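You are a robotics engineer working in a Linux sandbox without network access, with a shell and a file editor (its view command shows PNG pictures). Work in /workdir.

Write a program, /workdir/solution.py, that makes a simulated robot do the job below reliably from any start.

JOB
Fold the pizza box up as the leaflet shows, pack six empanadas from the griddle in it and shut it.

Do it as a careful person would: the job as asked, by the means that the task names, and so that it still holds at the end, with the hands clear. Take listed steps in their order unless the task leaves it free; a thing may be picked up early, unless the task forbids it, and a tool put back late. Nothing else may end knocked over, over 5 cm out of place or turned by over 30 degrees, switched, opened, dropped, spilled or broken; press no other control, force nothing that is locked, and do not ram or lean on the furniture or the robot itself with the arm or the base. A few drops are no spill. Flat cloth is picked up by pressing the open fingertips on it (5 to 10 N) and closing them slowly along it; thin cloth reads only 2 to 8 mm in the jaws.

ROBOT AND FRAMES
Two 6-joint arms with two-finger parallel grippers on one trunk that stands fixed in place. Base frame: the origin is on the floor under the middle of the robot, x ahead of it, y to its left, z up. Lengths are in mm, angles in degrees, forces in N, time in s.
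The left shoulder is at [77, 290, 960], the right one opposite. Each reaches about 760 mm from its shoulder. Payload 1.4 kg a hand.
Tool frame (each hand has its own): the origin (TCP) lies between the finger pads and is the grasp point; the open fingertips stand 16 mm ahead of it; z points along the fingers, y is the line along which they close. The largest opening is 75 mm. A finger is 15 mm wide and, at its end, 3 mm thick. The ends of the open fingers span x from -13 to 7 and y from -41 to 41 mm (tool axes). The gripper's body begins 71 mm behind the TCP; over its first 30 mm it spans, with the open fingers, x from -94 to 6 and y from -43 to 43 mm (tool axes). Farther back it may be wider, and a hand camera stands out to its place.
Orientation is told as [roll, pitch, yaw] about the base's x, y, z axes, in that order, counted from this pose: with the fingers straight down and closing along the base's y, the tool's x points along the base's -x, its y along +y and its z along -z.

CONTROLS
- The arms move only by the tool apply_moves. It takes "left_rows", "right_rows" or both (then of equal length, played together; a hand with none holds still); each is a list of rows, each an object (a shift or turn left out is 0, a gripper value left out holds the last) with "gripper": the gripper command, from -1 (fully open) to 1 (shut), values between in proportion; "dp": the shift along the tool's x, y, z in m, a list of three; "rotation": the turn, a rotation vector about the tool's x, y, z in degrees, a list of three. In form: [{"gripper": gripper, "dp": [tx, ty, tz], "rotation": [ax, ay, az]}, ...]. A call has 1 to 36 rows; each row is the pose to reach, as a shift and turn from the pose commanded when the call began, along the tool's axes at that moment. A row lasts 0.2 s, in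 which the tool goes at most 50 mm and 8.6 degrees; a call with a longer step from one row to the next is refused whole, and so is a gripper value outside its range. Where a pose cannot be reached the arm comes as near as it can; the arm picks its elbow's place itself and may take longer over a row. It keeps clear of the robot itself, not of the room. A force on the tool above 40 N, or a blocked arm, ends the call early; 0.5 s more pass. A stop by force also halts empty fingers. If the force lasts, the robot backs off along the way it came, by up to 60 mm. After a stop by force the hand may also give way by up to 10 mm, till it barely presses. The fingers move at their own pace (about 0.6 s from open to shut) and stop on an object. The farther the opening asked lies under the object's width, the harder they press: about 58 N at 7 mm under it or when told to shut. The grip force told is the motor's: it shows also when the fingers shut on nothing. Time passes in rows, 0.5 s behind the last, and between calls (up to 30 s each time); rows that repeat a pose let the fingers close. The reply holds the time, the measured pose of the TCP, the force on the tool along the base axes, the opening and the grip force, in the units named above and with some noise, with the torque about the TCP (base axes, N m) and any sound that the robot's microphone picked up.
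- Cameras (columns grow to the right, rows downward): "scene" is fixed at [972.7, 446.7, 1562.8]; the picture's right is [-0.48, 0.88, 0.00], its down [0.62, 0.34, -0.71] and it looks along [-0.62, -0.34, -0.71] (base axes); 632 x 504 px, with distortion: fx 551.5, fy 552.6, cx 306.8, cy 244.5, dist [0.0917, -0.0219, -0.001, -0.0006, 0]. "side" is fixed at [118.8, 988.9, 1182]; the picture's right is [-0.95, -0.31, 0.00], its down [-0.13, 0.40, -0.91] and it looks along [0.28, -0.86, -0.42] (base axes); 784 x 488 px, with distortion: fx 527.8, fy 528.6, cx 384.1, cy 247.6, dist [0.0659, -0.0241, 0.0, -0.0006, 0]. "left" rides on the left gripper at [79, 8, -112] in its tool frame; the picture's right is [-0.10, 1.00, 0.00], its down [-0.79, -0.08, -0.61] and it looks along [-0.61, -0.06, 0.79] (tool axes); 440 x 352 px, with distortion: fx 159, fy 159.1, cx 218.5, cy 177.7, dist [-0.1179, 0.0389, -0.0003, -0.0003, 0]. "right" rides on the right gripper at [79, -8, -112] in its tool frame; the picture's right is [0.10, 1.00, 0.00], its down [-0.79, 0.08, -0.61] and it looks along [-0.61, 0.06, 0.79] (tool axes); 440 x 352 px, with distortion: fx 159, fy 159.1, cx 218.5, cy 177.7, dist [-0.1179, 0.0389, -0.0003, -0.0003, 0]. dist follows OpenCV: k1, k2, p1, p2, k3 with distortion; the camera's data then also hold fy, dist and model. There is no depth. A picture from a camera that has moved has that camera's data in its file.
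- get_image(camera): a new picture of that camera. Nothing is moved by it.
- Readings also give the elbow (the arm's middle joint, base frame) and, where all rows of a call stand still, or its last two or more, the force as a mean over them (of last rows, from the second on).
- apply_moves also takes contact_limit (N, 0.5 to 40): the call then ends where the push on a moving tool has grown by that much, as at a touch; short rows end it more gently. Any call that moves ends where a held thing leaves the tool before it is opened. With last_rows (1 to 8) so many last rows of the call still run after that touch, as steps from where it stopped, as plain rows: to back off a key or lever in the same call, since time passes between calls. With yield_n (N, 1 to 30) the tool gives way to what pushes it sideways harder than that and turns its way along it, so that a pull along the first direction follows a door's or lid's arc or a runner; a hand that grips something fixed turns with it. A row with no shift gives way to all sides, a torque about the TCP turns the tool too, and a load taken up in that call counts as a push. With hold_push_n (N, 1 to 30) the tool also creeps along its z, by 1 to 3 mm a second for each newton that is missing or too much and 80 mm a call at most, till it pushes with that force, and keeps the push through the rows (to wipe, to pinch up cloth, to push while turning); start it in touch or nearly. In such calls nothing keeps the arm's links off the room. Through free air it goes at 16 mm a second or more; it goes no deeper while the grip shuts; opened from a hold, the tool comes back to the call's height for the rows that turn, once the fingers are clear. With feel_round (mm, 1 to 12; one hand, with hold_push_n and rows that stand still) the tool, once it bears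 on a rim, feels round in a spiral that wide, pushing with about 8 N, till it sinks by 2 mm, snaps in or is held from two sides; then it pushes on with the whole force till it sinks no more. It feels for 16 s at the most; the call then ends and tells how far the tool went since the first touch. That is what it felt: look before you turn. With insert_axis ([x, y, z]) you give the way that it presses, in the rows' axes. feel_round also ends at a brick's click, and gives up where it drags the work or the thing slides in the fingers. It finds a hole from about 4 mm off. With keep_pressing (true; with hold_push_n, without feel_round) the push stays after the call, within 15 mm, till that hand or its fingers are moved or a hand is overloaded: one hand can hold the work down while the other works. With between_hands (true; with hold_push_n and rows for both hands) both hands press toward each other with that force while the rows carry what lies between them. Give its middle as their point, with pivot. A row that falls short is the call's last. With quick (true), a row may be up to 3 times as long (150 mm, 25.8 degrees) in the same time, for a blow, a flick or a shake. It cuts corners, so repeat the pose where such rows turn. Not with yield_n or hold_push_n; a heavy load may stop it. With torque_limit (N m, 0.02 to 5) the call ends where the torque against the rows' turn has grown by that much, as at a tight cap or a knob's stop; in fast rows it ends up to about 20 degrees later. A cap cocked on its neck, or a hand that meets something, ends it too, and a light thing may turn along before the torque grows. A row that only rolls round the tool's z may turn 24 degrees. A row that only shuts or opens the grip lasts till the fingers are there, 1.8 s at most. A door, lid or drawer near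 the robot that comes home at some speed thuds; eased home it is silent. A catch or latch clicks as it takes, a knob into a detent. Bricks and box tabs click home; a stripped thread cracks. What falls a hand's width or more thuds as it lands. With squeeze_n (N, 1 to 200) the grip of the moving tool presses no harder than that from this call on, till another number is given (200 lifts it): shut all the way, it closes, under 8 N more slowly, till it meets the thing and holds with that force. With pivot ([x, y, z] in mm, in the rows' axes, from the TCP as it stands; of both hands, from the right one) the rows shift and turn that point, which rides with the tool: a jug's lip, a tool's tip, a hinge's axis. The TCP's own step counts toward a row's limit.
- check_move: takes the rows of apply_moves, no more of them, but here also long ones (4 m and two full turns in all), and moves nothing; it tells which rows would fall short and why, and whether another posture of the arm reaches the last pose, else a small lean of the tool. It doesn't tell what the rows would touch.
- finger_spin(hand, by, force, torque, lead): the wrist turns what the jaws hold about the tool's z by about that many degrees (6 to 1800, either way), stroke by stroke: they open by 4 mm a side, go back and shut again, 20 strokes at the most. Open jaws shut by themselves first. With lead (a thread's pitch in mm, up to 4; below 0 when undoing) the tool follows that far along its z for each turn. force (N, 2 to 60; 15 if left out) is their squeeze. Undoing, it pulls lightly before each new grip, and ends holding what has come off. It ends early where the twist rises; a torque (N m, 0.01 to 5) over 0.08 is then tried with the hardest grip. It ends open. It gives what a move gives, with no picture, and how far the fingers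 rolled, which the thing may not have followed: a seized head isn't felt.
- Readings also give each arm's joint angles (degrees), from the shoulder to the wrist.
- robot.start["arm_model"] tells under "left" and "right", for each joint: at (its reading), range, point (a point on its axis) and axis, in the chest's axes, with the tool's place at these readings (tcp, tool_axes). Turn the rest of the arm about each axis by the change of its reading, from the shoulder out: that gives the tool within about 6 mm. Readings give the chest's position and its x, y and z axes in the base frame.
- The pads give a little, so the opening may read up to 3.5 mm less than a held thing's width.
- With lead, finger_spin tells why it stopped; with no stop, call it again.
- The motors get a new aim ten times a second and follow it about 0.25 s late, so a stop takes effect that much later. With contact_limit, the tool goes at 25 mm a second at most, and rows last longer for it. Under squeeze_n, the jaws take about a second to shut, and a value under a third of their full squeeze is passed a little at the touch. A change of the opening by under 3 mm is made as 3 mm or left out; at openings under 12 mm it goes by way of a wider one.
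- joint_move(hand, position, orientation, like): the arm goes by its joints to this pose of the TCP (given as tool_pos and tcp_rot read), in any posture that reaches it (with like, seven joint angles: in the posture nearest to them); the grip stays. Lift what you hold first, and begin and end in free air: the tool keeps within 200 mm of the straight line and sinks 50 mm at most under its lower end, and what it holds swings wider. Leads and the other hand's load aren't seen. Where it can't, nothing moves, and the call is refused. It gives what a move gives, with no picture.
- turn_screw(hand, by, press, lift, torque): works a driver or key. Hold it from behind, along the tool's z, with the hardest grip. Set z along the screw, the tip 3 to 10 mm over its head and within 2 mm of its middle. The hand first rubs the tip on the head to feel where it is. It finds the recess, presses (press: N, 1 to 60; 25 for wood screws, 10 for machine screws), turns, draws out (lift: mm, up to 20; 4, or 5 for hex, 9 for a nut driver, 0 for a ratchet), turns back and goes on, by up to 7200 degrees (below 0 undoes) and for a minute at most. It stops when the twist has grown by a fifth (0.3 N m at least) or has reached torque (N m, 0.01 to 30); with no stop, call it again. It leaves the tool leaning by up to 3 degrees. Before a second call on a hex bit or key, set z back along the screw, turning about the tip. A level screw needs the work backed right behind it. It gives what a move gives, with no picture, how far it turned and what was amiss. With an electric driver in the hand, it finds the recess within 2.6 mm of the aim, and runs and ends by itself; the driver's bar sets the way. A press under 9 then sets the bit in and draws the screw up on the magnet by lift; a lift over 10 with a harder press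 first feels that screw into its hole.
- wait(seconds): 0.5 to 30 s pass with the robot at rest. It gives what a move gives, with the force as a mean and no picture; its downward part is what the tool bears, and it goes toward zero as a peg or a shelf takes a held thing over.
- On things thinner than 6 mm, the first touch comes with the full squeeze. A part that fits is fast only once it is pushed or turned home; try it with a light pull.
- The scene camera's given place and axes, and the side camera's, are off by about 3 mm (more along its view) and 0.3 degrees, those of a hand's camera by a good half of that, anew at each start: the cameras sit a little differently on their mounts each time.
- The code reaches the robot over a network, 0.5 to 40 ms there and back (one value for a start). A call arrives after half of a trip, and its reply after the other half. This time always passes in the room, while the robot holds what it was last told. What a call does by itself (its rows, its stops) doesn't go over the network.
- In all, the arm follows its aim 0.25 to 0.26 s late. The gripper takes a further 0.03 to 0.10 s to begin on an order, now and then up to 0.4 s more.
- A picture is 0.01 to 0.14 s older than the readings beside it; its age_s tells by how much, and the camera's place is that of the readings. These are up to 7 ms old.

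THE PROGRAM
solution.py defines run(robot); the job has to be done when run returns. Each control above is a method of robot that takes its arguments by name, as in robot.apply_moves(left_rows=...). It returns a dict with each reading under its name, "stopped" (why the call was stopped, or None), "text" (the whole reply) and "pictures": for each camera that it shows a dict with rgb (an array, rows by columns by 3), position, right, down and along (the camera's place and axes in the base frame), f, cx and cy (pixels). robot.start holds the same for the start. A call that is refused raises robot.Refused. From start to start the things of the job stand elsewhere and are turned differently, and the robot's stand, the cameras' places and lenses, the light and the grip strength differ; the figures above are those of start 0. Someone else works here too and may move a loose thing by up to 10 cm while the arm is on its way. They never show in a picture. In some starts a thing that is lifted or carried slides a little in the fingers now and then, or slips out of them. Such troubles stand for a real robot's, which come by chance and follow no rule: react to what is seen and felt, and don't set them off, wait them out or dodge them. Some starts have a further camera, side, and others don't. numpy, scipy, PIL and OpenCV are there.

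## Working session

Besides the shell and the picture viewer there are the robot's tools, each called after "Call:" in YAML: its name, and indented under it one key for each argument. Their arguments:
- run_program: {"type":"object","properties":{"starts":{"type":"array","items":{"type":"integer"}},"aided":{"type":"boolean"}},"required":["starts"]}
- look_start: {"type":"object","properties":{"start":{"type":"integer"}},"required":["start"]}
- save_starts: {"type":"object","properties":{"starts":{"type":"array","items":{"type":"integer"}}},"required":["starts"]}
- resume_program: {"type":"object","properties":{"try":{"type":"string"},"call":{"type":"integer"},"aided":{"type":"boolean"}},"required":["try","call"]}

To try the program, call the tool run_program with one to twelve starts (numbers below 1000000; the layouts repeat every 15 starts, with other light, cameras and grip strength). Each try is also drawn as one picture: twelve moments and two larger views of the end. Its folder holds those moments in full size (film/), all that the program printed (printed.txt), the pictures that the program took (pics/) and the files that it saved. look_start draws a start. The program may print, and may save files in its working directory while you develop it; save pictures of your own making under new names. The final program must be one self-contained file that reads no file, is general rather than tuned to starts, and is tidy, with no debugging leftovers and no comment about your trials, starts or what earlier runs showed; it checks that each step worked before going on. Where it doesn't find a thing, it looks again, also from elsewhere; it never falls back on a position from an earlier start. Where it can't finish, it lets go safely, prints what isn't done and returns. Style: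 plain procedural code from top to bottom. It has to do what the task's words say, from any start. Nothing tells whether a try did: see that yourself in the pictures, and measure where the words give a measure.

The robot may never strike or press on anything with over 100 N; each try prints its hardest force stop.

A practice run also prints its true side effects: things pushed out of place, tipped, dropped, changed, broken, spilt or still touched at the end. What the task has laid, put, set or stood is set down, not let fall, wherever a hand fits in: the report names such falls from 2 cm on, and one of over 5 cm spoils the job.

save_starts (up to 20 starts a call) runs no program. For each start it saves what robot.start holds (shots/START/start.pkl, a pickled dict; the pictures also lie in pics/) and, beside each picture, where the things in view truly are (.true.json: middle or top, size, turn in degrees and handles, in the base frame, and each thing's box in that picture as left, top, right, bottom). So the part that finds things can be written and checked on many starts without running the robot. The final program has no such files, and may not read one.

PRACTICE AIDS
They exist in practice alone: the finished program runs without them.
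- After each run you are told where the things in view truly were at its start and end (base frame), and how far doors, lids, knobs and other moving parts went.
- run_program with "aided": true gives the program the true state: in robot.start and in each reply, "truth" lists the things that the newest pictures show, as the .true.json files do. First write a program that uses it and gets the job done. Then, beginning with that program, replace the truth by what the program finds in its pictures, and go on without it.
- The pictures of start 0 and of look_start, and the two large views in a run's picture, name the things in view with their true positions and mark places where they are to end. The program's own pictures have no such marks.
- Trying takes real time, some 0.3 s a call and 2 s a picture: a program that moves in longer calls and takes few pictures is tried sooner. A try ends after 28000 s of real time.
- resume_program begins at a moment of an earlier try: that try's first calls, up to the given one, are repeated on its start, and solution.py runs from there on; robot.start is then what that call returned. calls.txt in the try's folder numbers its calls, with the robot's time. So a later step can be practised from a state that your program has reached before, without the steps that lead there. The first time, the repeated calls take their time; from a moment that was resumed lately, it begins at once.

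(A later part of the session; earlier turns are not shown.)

```bash
cd /workdir; cat dev/fold.py; cat dev/f3.py
```

```text
from ex import *
Z=np.array([0,0,-1.])
def G(w): return 1-w/37.5
sin=lambda a: np.sin(np.radians(a)); cos=lambda a: np.cos(np.radians(a))
def shift(h,at,d,psi=0):
    at=np.array([*at,3.]); d=np.array([*d,0.]); R=ori(psi); n=d/np.linalg.norm(d)
    mv(h,(at+[0,0,70],R,75),(at+[0,0,10],R,75),(at,R,75,0,None,8*Z),step=15)
    mv(h,(at+d,R,75,0,None,8*Z+5*n),step=10)
    mv(h,(at+d,R,75,0,None,8*Z),(at+d+[0,0,70],R,75),step=15); snap(h); wait(.5); setbox()
class Flap:
    def __init__(s,h,hinge,psi,name,L,pitch=0,flip=1):
        s.h,s.name,s.L=h,name,L; s.e=np.array([*hinge,0.]); s.d=rz(psi)@[0,1,0]; s.o=flip
        s.O=lambda a: ori(psi,a,pitch)@rz(0 if flip>0 else 180); s.zt=6*abs(sin(pitch))
    def P(s,x,z): return s.e+x*s.d+[0,0,z+s.zt]
def crack(f,D=22,sq=16,top=24,turn=5):
    h,O,o,L=f.h,f.O,f.o,f.L; x=L*cos(angle(f.name))+4
    mv(h,(f.P(x-75,70),O(0),75,-o),squeeze_n=sq)
    mv(h,(f.P(x-75,14),O(-2.3),75,-o),(f.P(x-75,2),O(-2.3),75,-o,None,D*Z,2*Z),step=12)
    mv(h,(f.P(x-75,2),O(-2.3),70,-o,0.0,D*Z,2*Z),tag='close')
    w=S['r'][h+'_gripper_width']
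    mv(h,(f.P(x-75,2),O(top),w-2,-o,0.,D*Z),turn=turn,tag='crack')
    mv(h,(f.P(x-75,2),O(top),75,-o,None,5*Z),(f.P(x-75,8),O(0),75,-o),(f.P(x-75,70),O(0),75,-o),turn=8); snap(h); wait(.5,'rest'); setbox()
def grab(f,sq=30,al=42):
    h,O,o,L=f.h,f.O,f.o,f.L; t0=angle(f.name); s=min(28,L*sin(t0)-1); plog('--- grab',f.name,t0,s)
    X=lambda t: L*cos(t)+1.5*sin(t); Zt=lambda t: 1.5+L*sin(t)-1.5*cos(t)-s; Wd=lambda t: s*cos(t)/sin(t)+3/sin(t)
    mv(h,(f.P(X(t0)+5,70),O(0),75,o),squeeze_n=sq)
    mv(h,(f.P(X(t0)+5,max(Zt(t0),0)),O(-3),75,o,None,1*Z),step=15,tag='in')
    w0=min(70,Wd(t0)+2)
    mv(h,(f.P(X(t0),max(Zt(t0),0)),O(-3),w0,o,None,1*Z),(f.P(X(t0)-1,max(Zt(t0),0)),O(-3),w0,o,None,1*Z),step=3,tag='near')
    ts=t0+(90-t0)*np.linspace(0,1,9)[1:]**1.5; way=[(f.P(X(t),Zt(t)),O(0),Wd(t),o,G(Wd(t)-2) if t<80 else 1,2*Z) for t in ts]
    mv(h,*way[:3],tag='th%.0f'%ts[2]); mv(h,*way[3:6],tag='th%.0f'%ts[5]); mv(h,*way[6:],way[-1],tag='th90')
    r=L-s; T=lambda t,r=r: f.P(r*cos(t)+1.5*sin(t),1.5+r*sin(t)-1.5*cos(t))
    mv(h,*[(T(90+a),O(a),3,o,1,3*Z) for a in np.linspace(0,al,8)[1:]],tag='rolled',turn=8); snap(h)
    t=90+al; zt=T(t)[2]-f.zt; way=[]
    for a in np.linspace(al,np.degrees(np.arcsin((zt-7)/75)),6):
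        way.append((T(t),O(a),min(75,(zt-7)/sin(a)),o,None,8*Z))
    mv(h,*way,turn=8,tag='opened')
    way=[(T(x),O(np.degrees(np.arcsin(max(0,T(x)[2]-f.zt-7)/75))),75,o,None,12*Z) for x in np.linspace(t,178,7)[1:]]
    mv(h,*way,turn=8,tag='flat'); snap(h)
    mv(h,*[(T(x,r),O(12),75,o) for x in(150,120,100)],(f.P(40,r),O(5),75,o),(f.P(40,90),O(0),75,o),turn=8,step=15); snap(h); wait(.5,'rest'); setbox()
def foldup(f,goal=80):
    plog('=====',f.name)
    for i in range(5):
        a=angle(f.name)
        if a>goal: break
        crack(f) if a<13 else grab(f)
def lean(h,tip,psi=None,least=0,room=22):
    "hand pointing away from its shoulder, leaning no more than needed"
    p=B['c']+B['R']@np.array(tip,float); d=p-[60,-300*SG[h],0]
    az=np.degrees(np.arctan2(d[1],d[0])-np.arctan2(B['R'][1,0],B['R'][0,0]))
    for t in range(least,55,3):
        R=rz(az)@ry(-t)@rz(0 if psi is None else psi-az)@R0
        a,A=reading(h,p-B['R']@R@[0,0,16],B['R']@R); q=ik(h,a,A)
        if q[2]>25+room: break
    return R,t
def hold(h,uv,F=22,least=0):
    R,t=lean(h,[*uv,3],least=least); z=3+6*sin(t); plog('hold',h,uv,t); HOLD[h]=(uv,R,z)
    mv(h,([*uv,90],R,75)); mv(h,([*uv,z+12],R,75),([*uv,z],R,75,0,None,F*Z),step=15,tag='held')
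def letgo(h,up=90):
    uv,R,z=HOLD.pop(h); mv(h,([*uv,z],R,75),([*uv,up],R,75),step=20)
def arcfold(f,top=172,k=0.005):
    h,O,o,L=f.h,f.O,f.o,f.L; t0=angle(f.name); s0=min(18,L*sin(t0)-4); plog('--- arc',f.name,t0,s0)
    X=lambda t: L*cos(t)+1.5*sin(t); Ez=lambda t: 1.5+L*sin(t)-1.5*cos(t); r=L-18
    M=lambda t: k*min(t-t0,0.424*t+7)*1000
    T=lambda t: f.P(r*cos(t)+1.5*sin(t),1.5+r*sin(t)-1.5*cos(t)); N=lambda t: -f.d*sin(t)-Z*cos(t)
    mv(h,(f.P(X(t0)+9,70),O(0),75,o)); mv(h,(f.P(X(t0)+9,Ez(t0)-s0),O(0),75,o),step=20,tag='in')
    way=[(f.P(X(t0),Ez(t0)-s0),O(0),75,o,None,-3*f.d)]
    for t in np.arange(t0,90,8):
        s=np.interp(t,[50,90],[s0,18]); way.append((f.P(X(t),Ez(t)-s),O(0),75,o,None,-4*f.d-Z*np.interp(t,[50,80],[2,0])))
    mv(h,*way[:5],step=6,tag='a'); 
    if way[5:]: mv(h,*way[5:],step=8,tag='b')
    way=[(T(t),O(0),75,o,None,N(t)*M(t)/r) for t in np.linspace(95,top,9)]
    mv(h,*way[:4],tag='c'); mv(h,*way[4:7],tag='d'); mv(h,*way[7:],way[-1],tag='e'); snap(h)
    mv(h,*[(T(t),O(0),75,o) for t in(150,120,90)],(f.P(20,r+5),O(0),75,o),(f.P(20,90),O(0),75,o),step=15); snap(h); wait(.5,'rest'); setbox()
def foldup(f,top=172,k=0.005):
    plog('=====',f.name)
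    for i in range(4):
        if angle(f.name)>13: break
        crack(f)
    arcfold(f,top,k)
def crack2(f,a=8,D=16,F2=4,sq=11,top=33,turn=7):
    h,O,o,L=f.h,f.O,f.o,f.L; t0=angle(f.name); w=a+L*cos(t0)+6; r0=-np.degrees(3/w)
    plog('--- crack2',f.name,a,D,F2,sq,top,turn)
    mv(h,(f.P(-a,70),O(0),w,-o),squeeze_n=sq)
    mv(h,(f.P(-a,14),O(r0),w,-o),(f.P(-a,2),O(r0),w,-o,None,D*Z,F2*Z),step=12)
    mv(h,(f.P(-a,2),O(r0),w-6,-o,1,D*Z,F2*Z),tag='close')
    w=S['r'][h+'_gripper_width']
    mv(h,(f.P(-a,2),O(top),w-1,-o,1,D*Z),turn=turn,tag='crack')
    mv(h,(f.P(-a,2),O(top),75,-o,None,5*Z),(f.P(-a-12,8),O(top/2),75,-o),(f.P(-a-12,70),O(0),75,-o),turn=8); snap(h); wait(.5,'rest'); setbox()
FL=dict(RS=Flap('left',(101.5,40),-90,'right side',51.8),LS=Flap('left',(-101.5,60),90,'left side',51.8,flip=-1),
 RW=Flap('left',(97.1,255),-90,'right lid wing',44),LW=Flap('left',(-97.1,255),90,'left lid wing',44,flip=-1),LF=Flap('left',(0,346),0,'lid flap',44.3),
 IW=Flap('right',(0,-159.3),180,'inner wall',50.2,flip=-1))
def lift1(f,mode,P=8,lead=5,top=40,steps=(8,16,24,32,40)):
    h,L=f.h,f.L; plog('--- lift1',f.name,mode,P,lead); psi=np.degrees(np.arctan2(f.d[1],f.d[0]))-90
    O=(lambda a: ori(psi,a)@rz(90)@np.eye(3)) if mode=='x' else f.O
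    if mode=='x' and (O(0)[:,0]@f.d)>0: O=lambda a: ori(psi,a)@rz(-90)
    half=6 if mode=='x' else 3
    def T(t,dx=0,dz=0):
        a=t+lead; c=f.P(L*cos(t)+dx,L*sin(t)+dz); return c+half*(f.d*cos(a)-Z*sin(a))
    mv(h,(T(0,7,70),O(lead),0),squeeze_n=200); snap(h)
    mv(h,(T(0,7,12),O(lead),0),(T(0,7),O(lead),0,0,None,4*Z),step=12,tag='down')
    mv(h,(T(0),O(lead),0,0,None,4*Z-P*f.d),step=6,tag='push')
    t0=0
    for t1 in steps:
        mv(h,*[(T(t),O(t+lead),0,0,None,-P*(f.d*cos(t)-Z*sin(t))+min(2.5,t/6)*(-f.d*sin(t)-Z*cos(t))) for t in np.linspace(t0,t1,int((t1-t0)/4)+1)[1:]],tag='t%d'%t1); t0=t1
    mv(h,(T(t0,12),O(t0+lead),0),(T(t0,15,50),O(10),0)); snap(h); wait(.5,'rest'); setbox()
def crack3(f,D=16,F2=6,top=36,n=5,aend=8):
    h,O,o,L=f.h,f.O,f.o,f.L; t0=angle(f.name); plog('--- crack3',f.name,D,F2,top,n)
    x0=L*cos(t0); r0=-2.3
    mv(h,(f.P(x0+4-75,70),O(0),75,-o),squeeze_n=200)
    mv(h,(f.P(x0+4-75,14),O(r0),75,-o),(f.P(x0+4-75,2),O(r0),75,-o,None,D*Z,F2*Z),step=12)
    a0=min(67-x0,aend+12)
    mv(h,(f.P(-a0,2),O(r0),a0+x0,-o,G(a0+x0-1.5),D*Z,F2*Z),tag='close')
    way=[]
    for s in np.linspace(0,1,n+1)[1:]:
        t=top*s; a=a0+(aend-a0)*s; dx,dz=a+L*cos(t),L*sin(t); w=np.hypot(dx,dz)
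        way.append((f.P(-a,2),O(r0+np.degrees(np.arctan2(dz,dx))),w,-o,G(w-1.5),(D+2)*Z))
    mv(h,*way,turn=8.5,tag='crack'); R=way[-1][1]
    mv(h,(f.P(-a,2),R,75,-o,None,5*Z),(f.P(-a-12,8),O(15),75,-o),(f.P(-a-12,70),O(0),75,-o),turn=8); snap(h); wait(.5,'rest'); setbox()
def tipnow(h,f):
    p,R=true(h); return (p+R@[0,f*S['r'][h+'_gripper_width']/2,16]-B['c'])@B['R']
def crack4(f,D=18,Fi=4,sq=13,top=36,turn=3,a=16):
    h,O,o,L=f.h,f.O,f.o,f.L; t0=angle(f.name); plog('--- crack4',f.name,D,Fi,sq,top,turn,a)
    x0=L*cos(t0); w=min(75,a+x0+7); r0=-np.degrees(3/w); P=f.P(x0+7-w,3)
    mv(h,(P+[0,0,67],O(0),w,-o),squeeze_n=sq)
    mv(h,(P+[0,0,10],O(r0),w,-o),(P,O(r0),w,-o,None,3*Z,3*Z),step=12,tag='land')
    P=tipnow(h,-o)
    mv(h,(P,O(r0),w,-o,None,D*Z,3*Z-2*f.d),(P,O(r0),w-7,-o,1,D*Z,3*Z-Fi*f.d),tag='close')
    w=S['r'][h+'_gripper_width']; P=tipnow(h,-o); a=w-x0; way=[]
    for t in np.arange(turn,top+1,turn)*1.0:
        dx,dz=a+L*cos(max(t,t0)),L*sin(t)
        way.append((P,O(r0+np.degrees(np.arctan2(dz,dx))),np.hypot(dx,dz),-o,1,D*Z,-Fi*f.d))
    mv(h,*way,turn=8.5,tag='crack'); R=way[-1][1]
    mv(h,(P,R,75,-o,None,5*Z),(P-8*f.d+[0,0,6],O(15),75,-o),(P-8*f.d+[0,0,67],O(0),75,-o),turn=8); snap(h); wait(.5,'rest'); setbox()
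def foldup(f,top=140,k=0.005):
    plog('=====',f.name)
    for i in range(4):
        if angle(f.name)>9: break
        crack4(f,top=36)
    arcfold(f,top,k)
SS=np.linspace(0,66,23)
FING=np.array([[x,y*np.interp(s,[0,16,71],[3,7,22])*(1 if x>0 else .6),-s] for s in SS for x in(6,np.interp(s,[0,16,44,66],[-6,-20,-50,-94])) for y in(-1,1)])
def reachout(R,d,up):
    P=FING@R.T; return (P[P[:,2]<up]@d).max()
def ear(h,su,sv,R,top=140,r=40,zt=24):
    nm=('right' if su>0 else 'left'); sg=angle(nm+' side'); name=nm+(' back ear' if sv>0 else ' front ear'); plog('=====',name,sg)
    e=np.array([su*cos(sg),0,sin(sg)]); n=np.array([-su*sin(sg),0,cos(sg)]); v=np.array([0,sv,0.]); H=np.array([su*101.5,sv*98.2,1.5])+zt*e
    def T(t,gap=0):
        m=sin(t)*v-cos(t)*n; return H+r*(cos(t)*v+sin(t)*n)+m*(1.5+gap+reachout(R,-m,50-zt))
    m=lambda t: sin(t)*v-cos(t)*n
    t0=angle(name)
    mv(h,(T(t0,10)+[0,0,60],R,0),squeeze_n=200); mv(h,(T(t0,10),R,0),tag='in')
    ts=np.linspace(t0,top,15); way=[(T(t),R,0,0,None,-m(t)*(0.5+t/100)) for t in ts]
    mv(h,*way[:8],tag='half'); mv(h,*way[8:],way[-1],tag='top'); snap(h)
    mv(h,*[(T(t,2),R,0) for t in(120,100,80)],(T(70,8),R,0),(T(70,8)+[0,0,60],R,0)); snap(h); wait(.5,'rest'); setbox()
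def recover(h,g=-1):
    p,R=cmd[h]; play({h:[(p,R,g),(p,R,g),(p+[0,0,70],R,g)]},quiet=True); cmd[h]=pose(S['r'],h); snap(h); wait(.5,'recovered'); setbox()
def foldup(f,top=140,k=0.005):
    plog('=====',f.name)
    for i in range(4):
        if angle(f.name)>9: break
        try: crack4(f,top=36)
        except Far: recover(f.h)
    arcfold(f,top,k)
def grab2(f,al=0,D=6,sq=45):
    h,O,o,L=f.h,f.O,f.o,f.L; t0=angle(f.name); s=min(26,L*sin(t0)-1); plog('--- grab2',f.name,t0,s)
    X=lambda t: L*cos(t)+1.5*sin(t); Zt=lambda t: 1.5+L*sin(t)-1.5*cos(t)-s; Wd=lambda t: s*cos(t)/sin(t)+3/sin(t)
    w0=min(75,Wd(t0)+18); low=Zt(t0)<4; r0=-2.3*low
    mv(h,(f.P(X(t0)+8,70),O(0),w0,o),squeeze_n=sq)
    mv(h,(f.P(X(t0)+8,Zt(t0)+10),O(r0),w0,o),(f.P(X(t0)+8,Zt(t0)),O(r0),w0,o,None,low*3*Z),step=15,tag='in')
    ts=np.degrees(np.arctan2(s,np.linspace(s/np.tan(np.radians(t0)),0,11)))
    way=[(f.P(X(t),Zt(t)),O(0),Wd(t),o,G(Wd(t)-3) if t<89 else 1,(D if low else 2)*Z) for t in ts]
    mv(h,*way[:6],tag='th%.0f'%ts[5]); mv(h,*way[6:],way[-1],tag='th90')
    r=L-s; T=lambda t,r=r: f.P(r*cos(t)+1.5*sin(t),1.5+r*sin(t)-1.5*cos(t))
    if al:
        way=[(T(90+a),O(a),3,o,1,3*Z) for a in np.linspace(0,al,8)]
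        mv(h,*way[1:],tag='rolled',turn=8); mv(h,*way[-2::-1],tag='back',turn=8)
    mv(h,(f.P(10,r),O(0),60),(f.P(12,r),O(0),60),(f.P(20,75),O(0),60),step=20); snap(h); wait(.5,'rest'); setbox()
def foldup(f,al=45):
    plog('=====',f.name)
    for i in range(7):
        a=angle(f.name)
        if a>60: break
        try: crack4(f) if a<9 else grab2(f,al*(a>28))
        except Far: recover(f.h)
FL['IW']=Flap('left',(0,-159.3),180,'inner wall',50.2,flip=-1)
from f2 import *
def grab3(f,al=55,D=6,sq=45,dw=7):
    h,O,o,L=f.h,f.O,f.o,f.L; t0=angle(f.name); s=min(26,L*sin(t0)-1); plog('--- grab3',f.name,t0,s)
    X=lambda t: L*cos(t)+1.5*sin(t); Zt=lambda t: 1.5+L*sin(t)-1.5*cos(t)-s; Wd=lambda t: s*cos(t)/sin(t)+3/sin(t)
    w0=min(75,Wd(t0)+18); low=Zt(t0)<4; r0=-2.3*low
    mv(h,(f.P(X(t0)+8,70),O(0),w0,o),squeeze_n=sq)
    mv(h,(f.P(X(t0)+8,Zt(t0)+10),O(r0),w0,o),(f.P(X(t0)+8,Zt(t0)),O(r0),w0,o,None,low*3*Z),step=15,tag='in')
    ts=np.degrees(np.arctan2(s,np.linspace(s/np.tan(np.radians(t0)),0,11)))
    way=[(f.P(X(t),Zt(t)),O(0),Wd(t),o,G(Wd(t)-3) if t<89 else 1,(D if low else 2)*Z) for t in ts]
    mv(h,*way,way[-1],tag='th90')
    r=L-s; T=lambda t,r=r: f.P(r*cos(t)+1.5*sin(t),1.5+r*sin(t)-1.5*cos(t))
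    if al:
        way=[(T(90+a),O(a),3,o,1,3*Z) for a in np.linspace(0,al,9)]
        mv(h,*way[1:],tag='rolled',turn=8); snap(h); wait(dw,'dwell'); mv(h,*way[-2::-1],tag='back',turn=8)
    mv(h,(f.P(10,r),O(0),60),(f.P(12,r),O(0),60),(f.P(20,75),O(0),60),step=20); snap(h); wait(.5,'rest'); setbox()
def wing(f,al=55):
    plog('=====',f.name)
    for i in range(7):
        a=angle(f.name)
        if a>70: break
        try: crack4(f) if a<9 else grab3(f,al*(a>28))
        except Far: recover(f.h)
def shove(x,y,yaw,h='left',su=1,v=60):
    P=np.array([101.5*su,v,28.]); R=ori(-90)
    mv(h,(P+[0,0,70],R,40),squeeze_n=30); mv(h,(P,R,40),*[(P,R,3,0,1)]*5,tag='grip')
    d=(np.array([x,y,740])-B['c'])@B['R']; a=yaw-np.degrees(np.arctan2(B['R'][1,0],B['R'][0,0]))
    P=d+rz(a)@P; R=rz(a)@R
    mv(h,(P,R,3,0,1),*[(P,R,3,0,1)]*2,*[(P,R,40)]*3,(P+[0,0,80],R,40),step=15,tag='moved'); snap(h); wait(.5,'shoved'); setbox()
def empanadas(): return [t for t in S['r']['truth'] if t['name']=='empanada']
def pack1(e,uv,p=-30,sq=4):
    h='right'; yaw=np.degrees(np.arctan2(B['R'][1,0],B['R'][0,0])); c=(np.array(e['centre'])-B['c'])@B['R']; a=(e['yaw']-yaw+90)%180-90
    R=ori(a,0,p); o=rz(a)@[4,0,0]; P=np.array([c[0],c[1],10.])+o
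    mv(h,(P+[0,0,90],R,62),squeeze_n=sq); snap(h); mv(h,(P,R,62),step=15,tag='down'); mv(h,(P,R,0,0,1),tag='shut'); mv(h,(P,R,0,0,1),tag='shut2')
    mv(h,(P+[0,0,90],R,0,0,1),step=20,tag='up'); snap(h); w=S['r'][h+'_gripper_width']
    R=ori(0,0,p); P=np.array([uv[0]+4,uv[1],10.])
    mv(h,(P+[0,0,90],R,0,0,1),tag='over'); snap(h); mv(h,(P,R,0,0,1),step=12,tag='set'); mv(h,*[(P,R,w+10)]*3,(P+[0,0,90],R,w+10),step=15,tag='off'); snap(h)
    plog([(((np.array(t['centre'])-B['c'])@B['R']).round().tolist(),t['yaw'],t['tilt']) for t in empanadas() if t['centre'][1]>-50])
def squeeze(f,top=160,a=56,r=35,D=10,dw=6,rmax=32,sq=14):
    "inner tip stands on the panel, outer finger folds the flap over"
    h,O,o,L=f.h,f.O,f.o,f.L; t0=angle(f.name); plog('--- squeeze',f.name,t0)
    def geom(t,a):
        T=np.array([r*cos(t)+1.5*sin(t)+a,r*sin(t)-1.5*cos(t)-1.5]); E=np.array([L*cos(t)+1.5*sin(t)+a,L*sin(t)-1.5*cos(t)-1.5])
        rho=min(np.degrees(np.arctan2(T[1],T[0])),rmax,max(0,t-45)*.7); c=np.array([cos(rho),sin(rho)])
        return rho,max(E@c,T@c)
    a=min(a,75-6-L*cos(t0)); rho,w=geom(t0,a); P=f.P(-a,3); plog('a',a)
    mv(h,(P+[0,0,67],O(rho),75,-o),squeeze_n=sq)
    mv(h,(P+[0,0,10],O(rho),75,-o),(P-[0,0,1],O(rho),75,-o),(P-[0,0,1],O(rho),75,-o,None,D*Z),step=15,tag='land')
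    way=[]
    for t in np.linspace(t0,top,16):
        rho,w=geom(t,a); N=-f.d*sin(t)-Z*cos(t); F=N*5*min(1,(t-t0)/30)
        way.append((P,O(rho),min(w,75),-o,None,D*Z-F*[1,1,0],F))
    for k in range(0,16,4): mv(h,*way[k:k+4],tag='%d'%np.linspace(t0,top,16)[k+3],turn=8.5)
    snap(h); wait(dw,'dwell')
    mv(h,*[(*w[:5],D*Z) for w in way[-2:4:-2]],(P,O(20),75,-o,None,D*Z),(P,O(20),75,-o),(P+[0,0,75],O(10),75,-o),turn=8.5); snap(h); wait(.5,'rest'); setbox()
def lidpt(b,l,s,n=0,u=0):
    "point s along the lid, n off its outer face"
    t=b+l; return np.array([u,101.5+52.5*cos(b)+s*cos(t)+n*sin(t),1.5+52.5*sin(b)+s*sin(t)-n*cos(t)])
def liftlid(top=55,u=0):
    h='left'; P=lambda t: lidpt(t*.75,t*.25,192,-20,u)
    mv(h,(P(0)+[0,0,80],ori(0),40),squeeze_n=25); mv(h,(P(0),ori(0),40),*[(P(0),ori(0),3,0,1)]*5,tag='grip')
    ts=np.linspace(0,top,9); way=[(P(t),ori(0,t*.9),3,0,1,1.2*np.array([0,-sin(t),cos(t)])) for t in ts]
    for k in(1,5): mv(h,*way[k:k+4],tag='%d'%ts[k+3],step=25); snap('side'); wait(.5,'')
    wait(5,'dwell')
    mv(h,*[w[:5] for w in way[7:4:-1]],tag='back'); a=way[5]
    mv(h,*[(a[0],a[1],50)]*3,(a[0]-a[1][:,2]*50,a[1],50),(a[0]+[0,0,80],ori(0),50),step=20); snap('side'); wait(.5,'rest')
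def show(t=''):
    snap('side'); wait(.5,t)
def liftlid(top=50,u=0,p=-20):
    h='left'; P=lambda t: lidpt(t*.55,t*.45,192,-22,u); O=lambda t: ori(0,min(t*.85,40),p)
    mv(h,(P(0)+[0,0,80],O(0),40),squeeze_n=25); mv(h,(P(0),O(0),40),*[(P(0),O(0),3,0,1)]*5,tag='grip')
    ts=np.linspace(0,top,9); way=[(P(t),O(t),3,0,1,1.2*np.array([0,-sin(t),cos(t)])) for t in ts]
    mv(h,*way[1:],tag='top',step=25); show(); wait(4,'dwell')
    mv(h,*[w[:5] for w in way[7:2:-1]],tag='back'); a=way[3]
    mv(h,*[(a[0],a[1],50)]*3,(a[0]-a[1][:,2]*50,a[1],50),(a[0]+[0,0,80],O(0),50),step=20); show('rest')
def raiselid(u=0,p=-20):
    h='left'; b,l=angle('back wall'),angle('lid'); O=lambda lam: ori(0,-lam,p)
    def E(b,l,lam,s=22): return lidpt(b,l,193,2,u)+s*np.array([0,-sin(lam),-cos(lam)])+3*np.array([0,cos(lam),-sin(lam)])
    mv(h,(E(b,l,40)+[0,45,80],O(40),0),squeeze_n=200); mv(h,(E(b,l,40)+[0,30,0],O(40),0),(E(b,l,40)+[0,5,0],O(40),0),tag='behind')
    for a in((20,20,40),(35,25,30),(55,30,20)):
        mv(h,(E(*a),O(a[2]),0,0,None,1.5*np.array([0,-1,0])),step=20,tag=str(a)); show()
def shutlid(u=0,p=0):
    h='left'; R=ori(0,0,p)
    for a in((72,33),(85,40),(88,55),(88,68),(88,78),(90,86),(90,90)):
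        t=sum(a); s=150; F=np.interp(t,[150,180],[1.5,6])*np.array([0,-sin(t),cos(t)])
        mv(h,(lidpt(*a,s,3,u),R,0,0,None,F),step=15,tag=str(a)); show()
    wait(8,'dwell'); snap('scene')
    mv(h,(lidpt(90,90,150,2,u),R,0),(lidpt(90,90,150,100,u),R,0),step=10); show('rest'); wait(5,'later')
def show(t=''):
    snap('side'); snap('scene'); wait(.5,t)
def holdfront(u=-20,p=-25):
    h='right'; R=ori(0,0,p); P=np.array([u,-98,33.])
    mv(h,(P+[0,0,70],R,34),squeeze_n=200); mv(h,(P,R,34),*[(P,R,10,0,1)]*4,(P,R,10,0,1,4*Z),tag='front held',step=20); HOLD[h]=(P,R)
def dropfront():
    h='right'; P,R=HOLD.pop(h); mv(h,*[(P,R,34)]*3,(P+[0,0,45],R,34),(P+[0,-150,90],R,34),step=20)
def liftlid(top=62,u=0,p=-25):
    h='left'; P=lambda t: lidpt(t*.85,t*.15,192,-22,u); O=lambda t: ori(0,min(t*.95,55),p)
    mv(h,(P(0)+[0,0,80],O(0),40),squeeze_n=25); mv(h,(P(0),O(0),40),*[(P(0),O(0),3,0,1)]*5,tag='grip')
    ts=np.linspace(0,top,9); way=[(P(t),O(t),3,0,1,1.2*np.array([0,-sin(t),cos(t)])+2*min(1,t/15)*np.array([0,cos(t),sin(t)])) for t in ts]
    mv(h,*way[1:],tag='top',step=25); show(); wait(4,'dwell')
    mv(h,*[w[:5] for w in way[7:3:-1]],tag='back'); a=way[4]
    mv(h,*[(a[0],a[1],50)]*3,(a[0]-a[1][:,2]*50,a[1],50),(a[0]+[0,0,80],O(0),50),step=20); show('rest')
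def raiselid(b=27,l=3,u=0,s=140):
    h='left'; O=lambda t: rz(0)@ori(0,-max(0,min(68,108-t)),-max(12,min(38,(108-t)*.6)))
    P=lidpt(b,l,s,8,u); R=O(b+l); d=R[:,2]
    mv(h,(P-d*110+[60,0,120],O(60),0),squeeze_n=200); mv(h,(P-d*110,R,0),(P,R,0),tag='behind')
    for a in((45,10),(65,14),(82,18),(90,25),(90,38)):
        t=sum(a); mv(h,(lidpt(*a,s,3,u),O(t),0,0,None,1.6*np.array([0,-sin(t),cos(t)])),step=20,tag=str(a)); show()
def shutlid(u=0,p=0,s=140):
    h='left'; R=ori(0,0,p)
    for a in((88,50),(86,62),(85,72),(85,82),(90,86),(90,90)):
        t=sum(a); F=np.interp(t,[150,180],[2,8])*np.array([0,-sin(t),cos(t)])
        mv(h,(lidpt(*a,s,2,u),R,0,0,None,F),step=15,tag=str(a)); show()
    wait(8,'dwell')
    mv(h,(lidpt(90,90,s,2,u),R,0),(lidpt(90,90,s,100,u),R,0),step=10); show('rest'); wait(5,'later')
def pack1(e,uv,p=-30,sq=4,w=39):
    h='right'; yaw=np.degrees(np.arctan2(B['R'][1,0],B['R'][0,0])); c=(np.array(e['centre'])-B['c'])@B['R']; a=(e['yaw']-yaw+90)%180-90
    R=ori(a,0,p); o=rz(a)@[4,0,0]; P=np.array([c[0],c[1],7.])+o
    mv(h,(P+[0,0,70],R,62),squeeze_n=sq); mv(h,(P,R,62),step=15); mv(h,*[(P,R,w)]*6,tag='shut'); snap(h)
    mv(h,(P+[0,0,66],R,w),step=20,tag='up'); snap(h)
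    R=ori(0,0,p); P=np.array([uv[0]+4,uv[1],7.])
    mv(h,(P+[0,0,66],R,w)); mv(h,(P,R,w),step=12,tag='set'); mv(h,*[(P,R,w+12)]*3,(P+[0,0,80],R,w+12),step=15); snap(h)
def holdfront(u=-35,p=-36):
    h='right'; R=ori(0,0,p); P=np.array([u,-98,33.])
    mv(h,(P+[0,0,70],R,34),squeeze_n=200); mv(h,(P,R,34),*[(P,R,10,0,1)]*4,(P,R,10,0,1,4*Z),tag='front held',step=20); HOLD[h]=(P,R)
def raiselid(b=12,l=0,u=30):
    h='left'; O=lambda lam: ori(0,-lam,-12-lam*.4)
    def E(b,l,lam,s=30):
        R=O(lam); return lidpt(b,l,193,2,u)+s*R[:,2]+4*R[:,1]
    mv(h,(E(b,l,55)+[0,75,90],O(55),0),squeeze_n=200); mv(h,(E(b,l,55)+[0,60,0],O(55),0),(E(b,l,55)+[0,10,0],O(55),0),tag='behind')
    for a in((25,5,55,35),(45,10,48,45),(65,14,35,55),(82,18,20,60),(90,25,8,60)):
        t=a[0]+a[1]; P=E(*a) if t<70 else lidpt(a[0],a[1],140,4,u)
        mv(h,(P,O(a[2]),0,0,None,1.5*np.array([0,-sin(t),cos(t)])),step=20,tag=str(a)); show()
def dropfront():
    h='right'; P,R=HOLD.pop(h); mv(h,*[(P,R,34)]*3,(P+[-15,0,30],R,34),(P+[-15,-150,60],R,34),step=20)
def shutlid(u=30,p=-12,s=140):
    h='left'; R=ori(0,0,p)
    for a in((90,38),(88,50),(86,62),(85,72),(85,82),(90,86),(90,90)):
        t=sum(a); F=np.interp(t,[150,180],[2,8])*np.array([0,-sin(t),cos(t)])
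        mv(h,(lidpt(*a,s,2,u),R,0,0,None,F),step=15,tag=str(a)); show()
    wait(8,'dwell')
    mv(h,(lidpt(90,90,s,2,u),R,0),(lidpt(90,90,s,100,u),R,0),step=10); show('rest'); wait(5,'later')
def pack1(e,uv,p=-30,sq=3,w=39):
    h='right'; yaw=np.degrees(np.arctan2(B['R'][1,0],B['R'][0,0])); c=(np.array(e['centre'])-B['c'])@B['R']; a=(e['yaw']-yaw+90)%180-90
    R=ori(a,0,p); o=rz(a)@[4,0,0]; P=np.array([c[0],c[1],7.])+o
    mv(h,(P+[0,0,70],R,62),squeeze_n=sq); mv(h,(P,R,62),step=15); F=[]
    for w in(48,44.8,41.6,38.4):
        mv(h,*[(P,R,w)]*4); F+=[S['r'][h+'_gripper_width'],S['r'][h+'_grasp_force']]
        if F[-1]>2: break
    mv(h,(P+[0,0,66],R,w),step=20); plog(F,S['r'][h+'_gripper_width'],S['r'][h+'_grasp_force'],S['r'][h+'_wrist_force'])
    R=ori(0,0,p); P=np.array([uv[0]+4,uv[1],7.])
    mv(h,(P+[0,0,66],R,w)); mv(h,(P,R,w),step=12); mv(h,*[(P,R,w+12)]*3,(P+[0,0,80],R,w+12),step=15)
def squeeze(f,top=160,a=50,r=35,D=10,dw=6,rmax=32,sq=14):
    h,O,o,L=f.h,f.O,f.o,f.L; t0=angle(f.name); plog('--- squeeze',f.name,t0)
    def geom(t,a):
        T=np.array([r*cos(t)+1.5*sin(t)+a,r*sin(t)-1.5*cos(t)-1.5]); E=np.array([L*cos(t)+1.5*sin(t)+a,L*sin(t)-1.5*cos(t)-1.5])
        rho=min(np.degrees(np.arctan2(T[1],T[0])),rmax,max(0,t-45)*.7); c=np.array([cos(rho),sin(rho)])
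        return rho,max(E@c,T@c)
    P=f.P(-a,3); rho=5
    mv(h,(P+[0,0,67],O(rho),75,-o),squeeze_n=sq)
    mv(h,(P+[0,0,10],O(rho),75,-o),(P-[0,0,1],O(rho),75,-o),(P-[0,0,1],O(rho),75,-o,None,D*Z),step=15,tag='land')
    way=[]
    for t in np.linspace(t0,top,16):
        rho,w=geom(t,a); N=-f.d*sin(t)-Z*cos(t); F=N*5*min(1,(t-t0)/30)
        way.append((P,O(rho),min(w,75),-o,None,D*Z-F*[1,1,0],F))
    for k in range(0,16,8): mv(h,*way[k:k+8],tag='%d'%np.linspace(t0,top,16)[k+7],turn=8.5)
    wait(dw,'dwell')
    mv(h,*[(*w[:5],D*Z) for w in way[-2:4:-2]],(P,O(20),75,-o,None,D*Z),(P,O(20),75,-o),(P+[0,0,75],O(10),75,-o),turn=8.5); snap(h); wait(.5,'rest'); setbox()
def liftlid(top=50,u=30,p=-25):
    h='left'; P=lambda t: lidpt(t*.85,t*.15,189,-22,u); O=lambda t: ori(0,min(10+t,58),p)
    mv(h,(P(0)+[0,0,80],O(0),40),squeeze_n=25); mv(h,(P(0),O(0),40),*[(P(0),O(0),3,0,1)]*5,tag='grip')
    ts=np.linspace(0,top,9); way=[(P(t),O(t),3,0,1,1.2*np.array([0,-sin(t),cos(t)])+2*min(1,t/15)*np.array([0,cos(t),sin(t)])) for t in ts]
    mv(h,*way[1:],tag='top',step=25); wait(5,'dwell')
    mv(h,*[w[:5] for w in way[7:3:-1]],tag='back'); a=way[4]
    mv(h,*[(a[0],a[1],50)]*3,(a[0]-a[1][:,2]*50,a[1],50),(a[0]+[0,0,80],O(0),50),step=20); show('rest')
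def stopfront(u=-50):
    h='right'; P,R=HOLD.pop(h); mv(h,*[(P,R,34)]*3,(P+[-15,0,30],R,34),(P+[-15,-40,40],R,0),step=20)
    R=ori(0,30,-25); mv(h,([u,-125,25],R,0),([u,-106,22],R,0),step=15,tag='stop')
def shutlid(u=30,p=-12,s=140):
    h='left'; R=ori(0,0,p)
    for a in((90,25),(90,38),(90,52),(90,66),(90,74),(90,82),(90,90)):
        t=sum(a); F=np.interp(t,[150,180],[2,6])*np.array([0,-sin(t),cos(t)])
        mv(h,(lidpt(*a,s,2,u),R,0,0,None,F),step=15,tag=str(a))
        if t>160: show()
    mv(h,(lidpt(90,90,s,2,u),R,0,0,None,15*Z),tag='hard')
    wait(8,'dwell'); mv('right',([-50,-170,60],ori(0,30,-25),0))
    mv(h,(lidpt(90,90,s,2,u),R,0),(lidpt(90,90,s,100,u),R,0),step=10); show('rest'); wait(5,'later')
```

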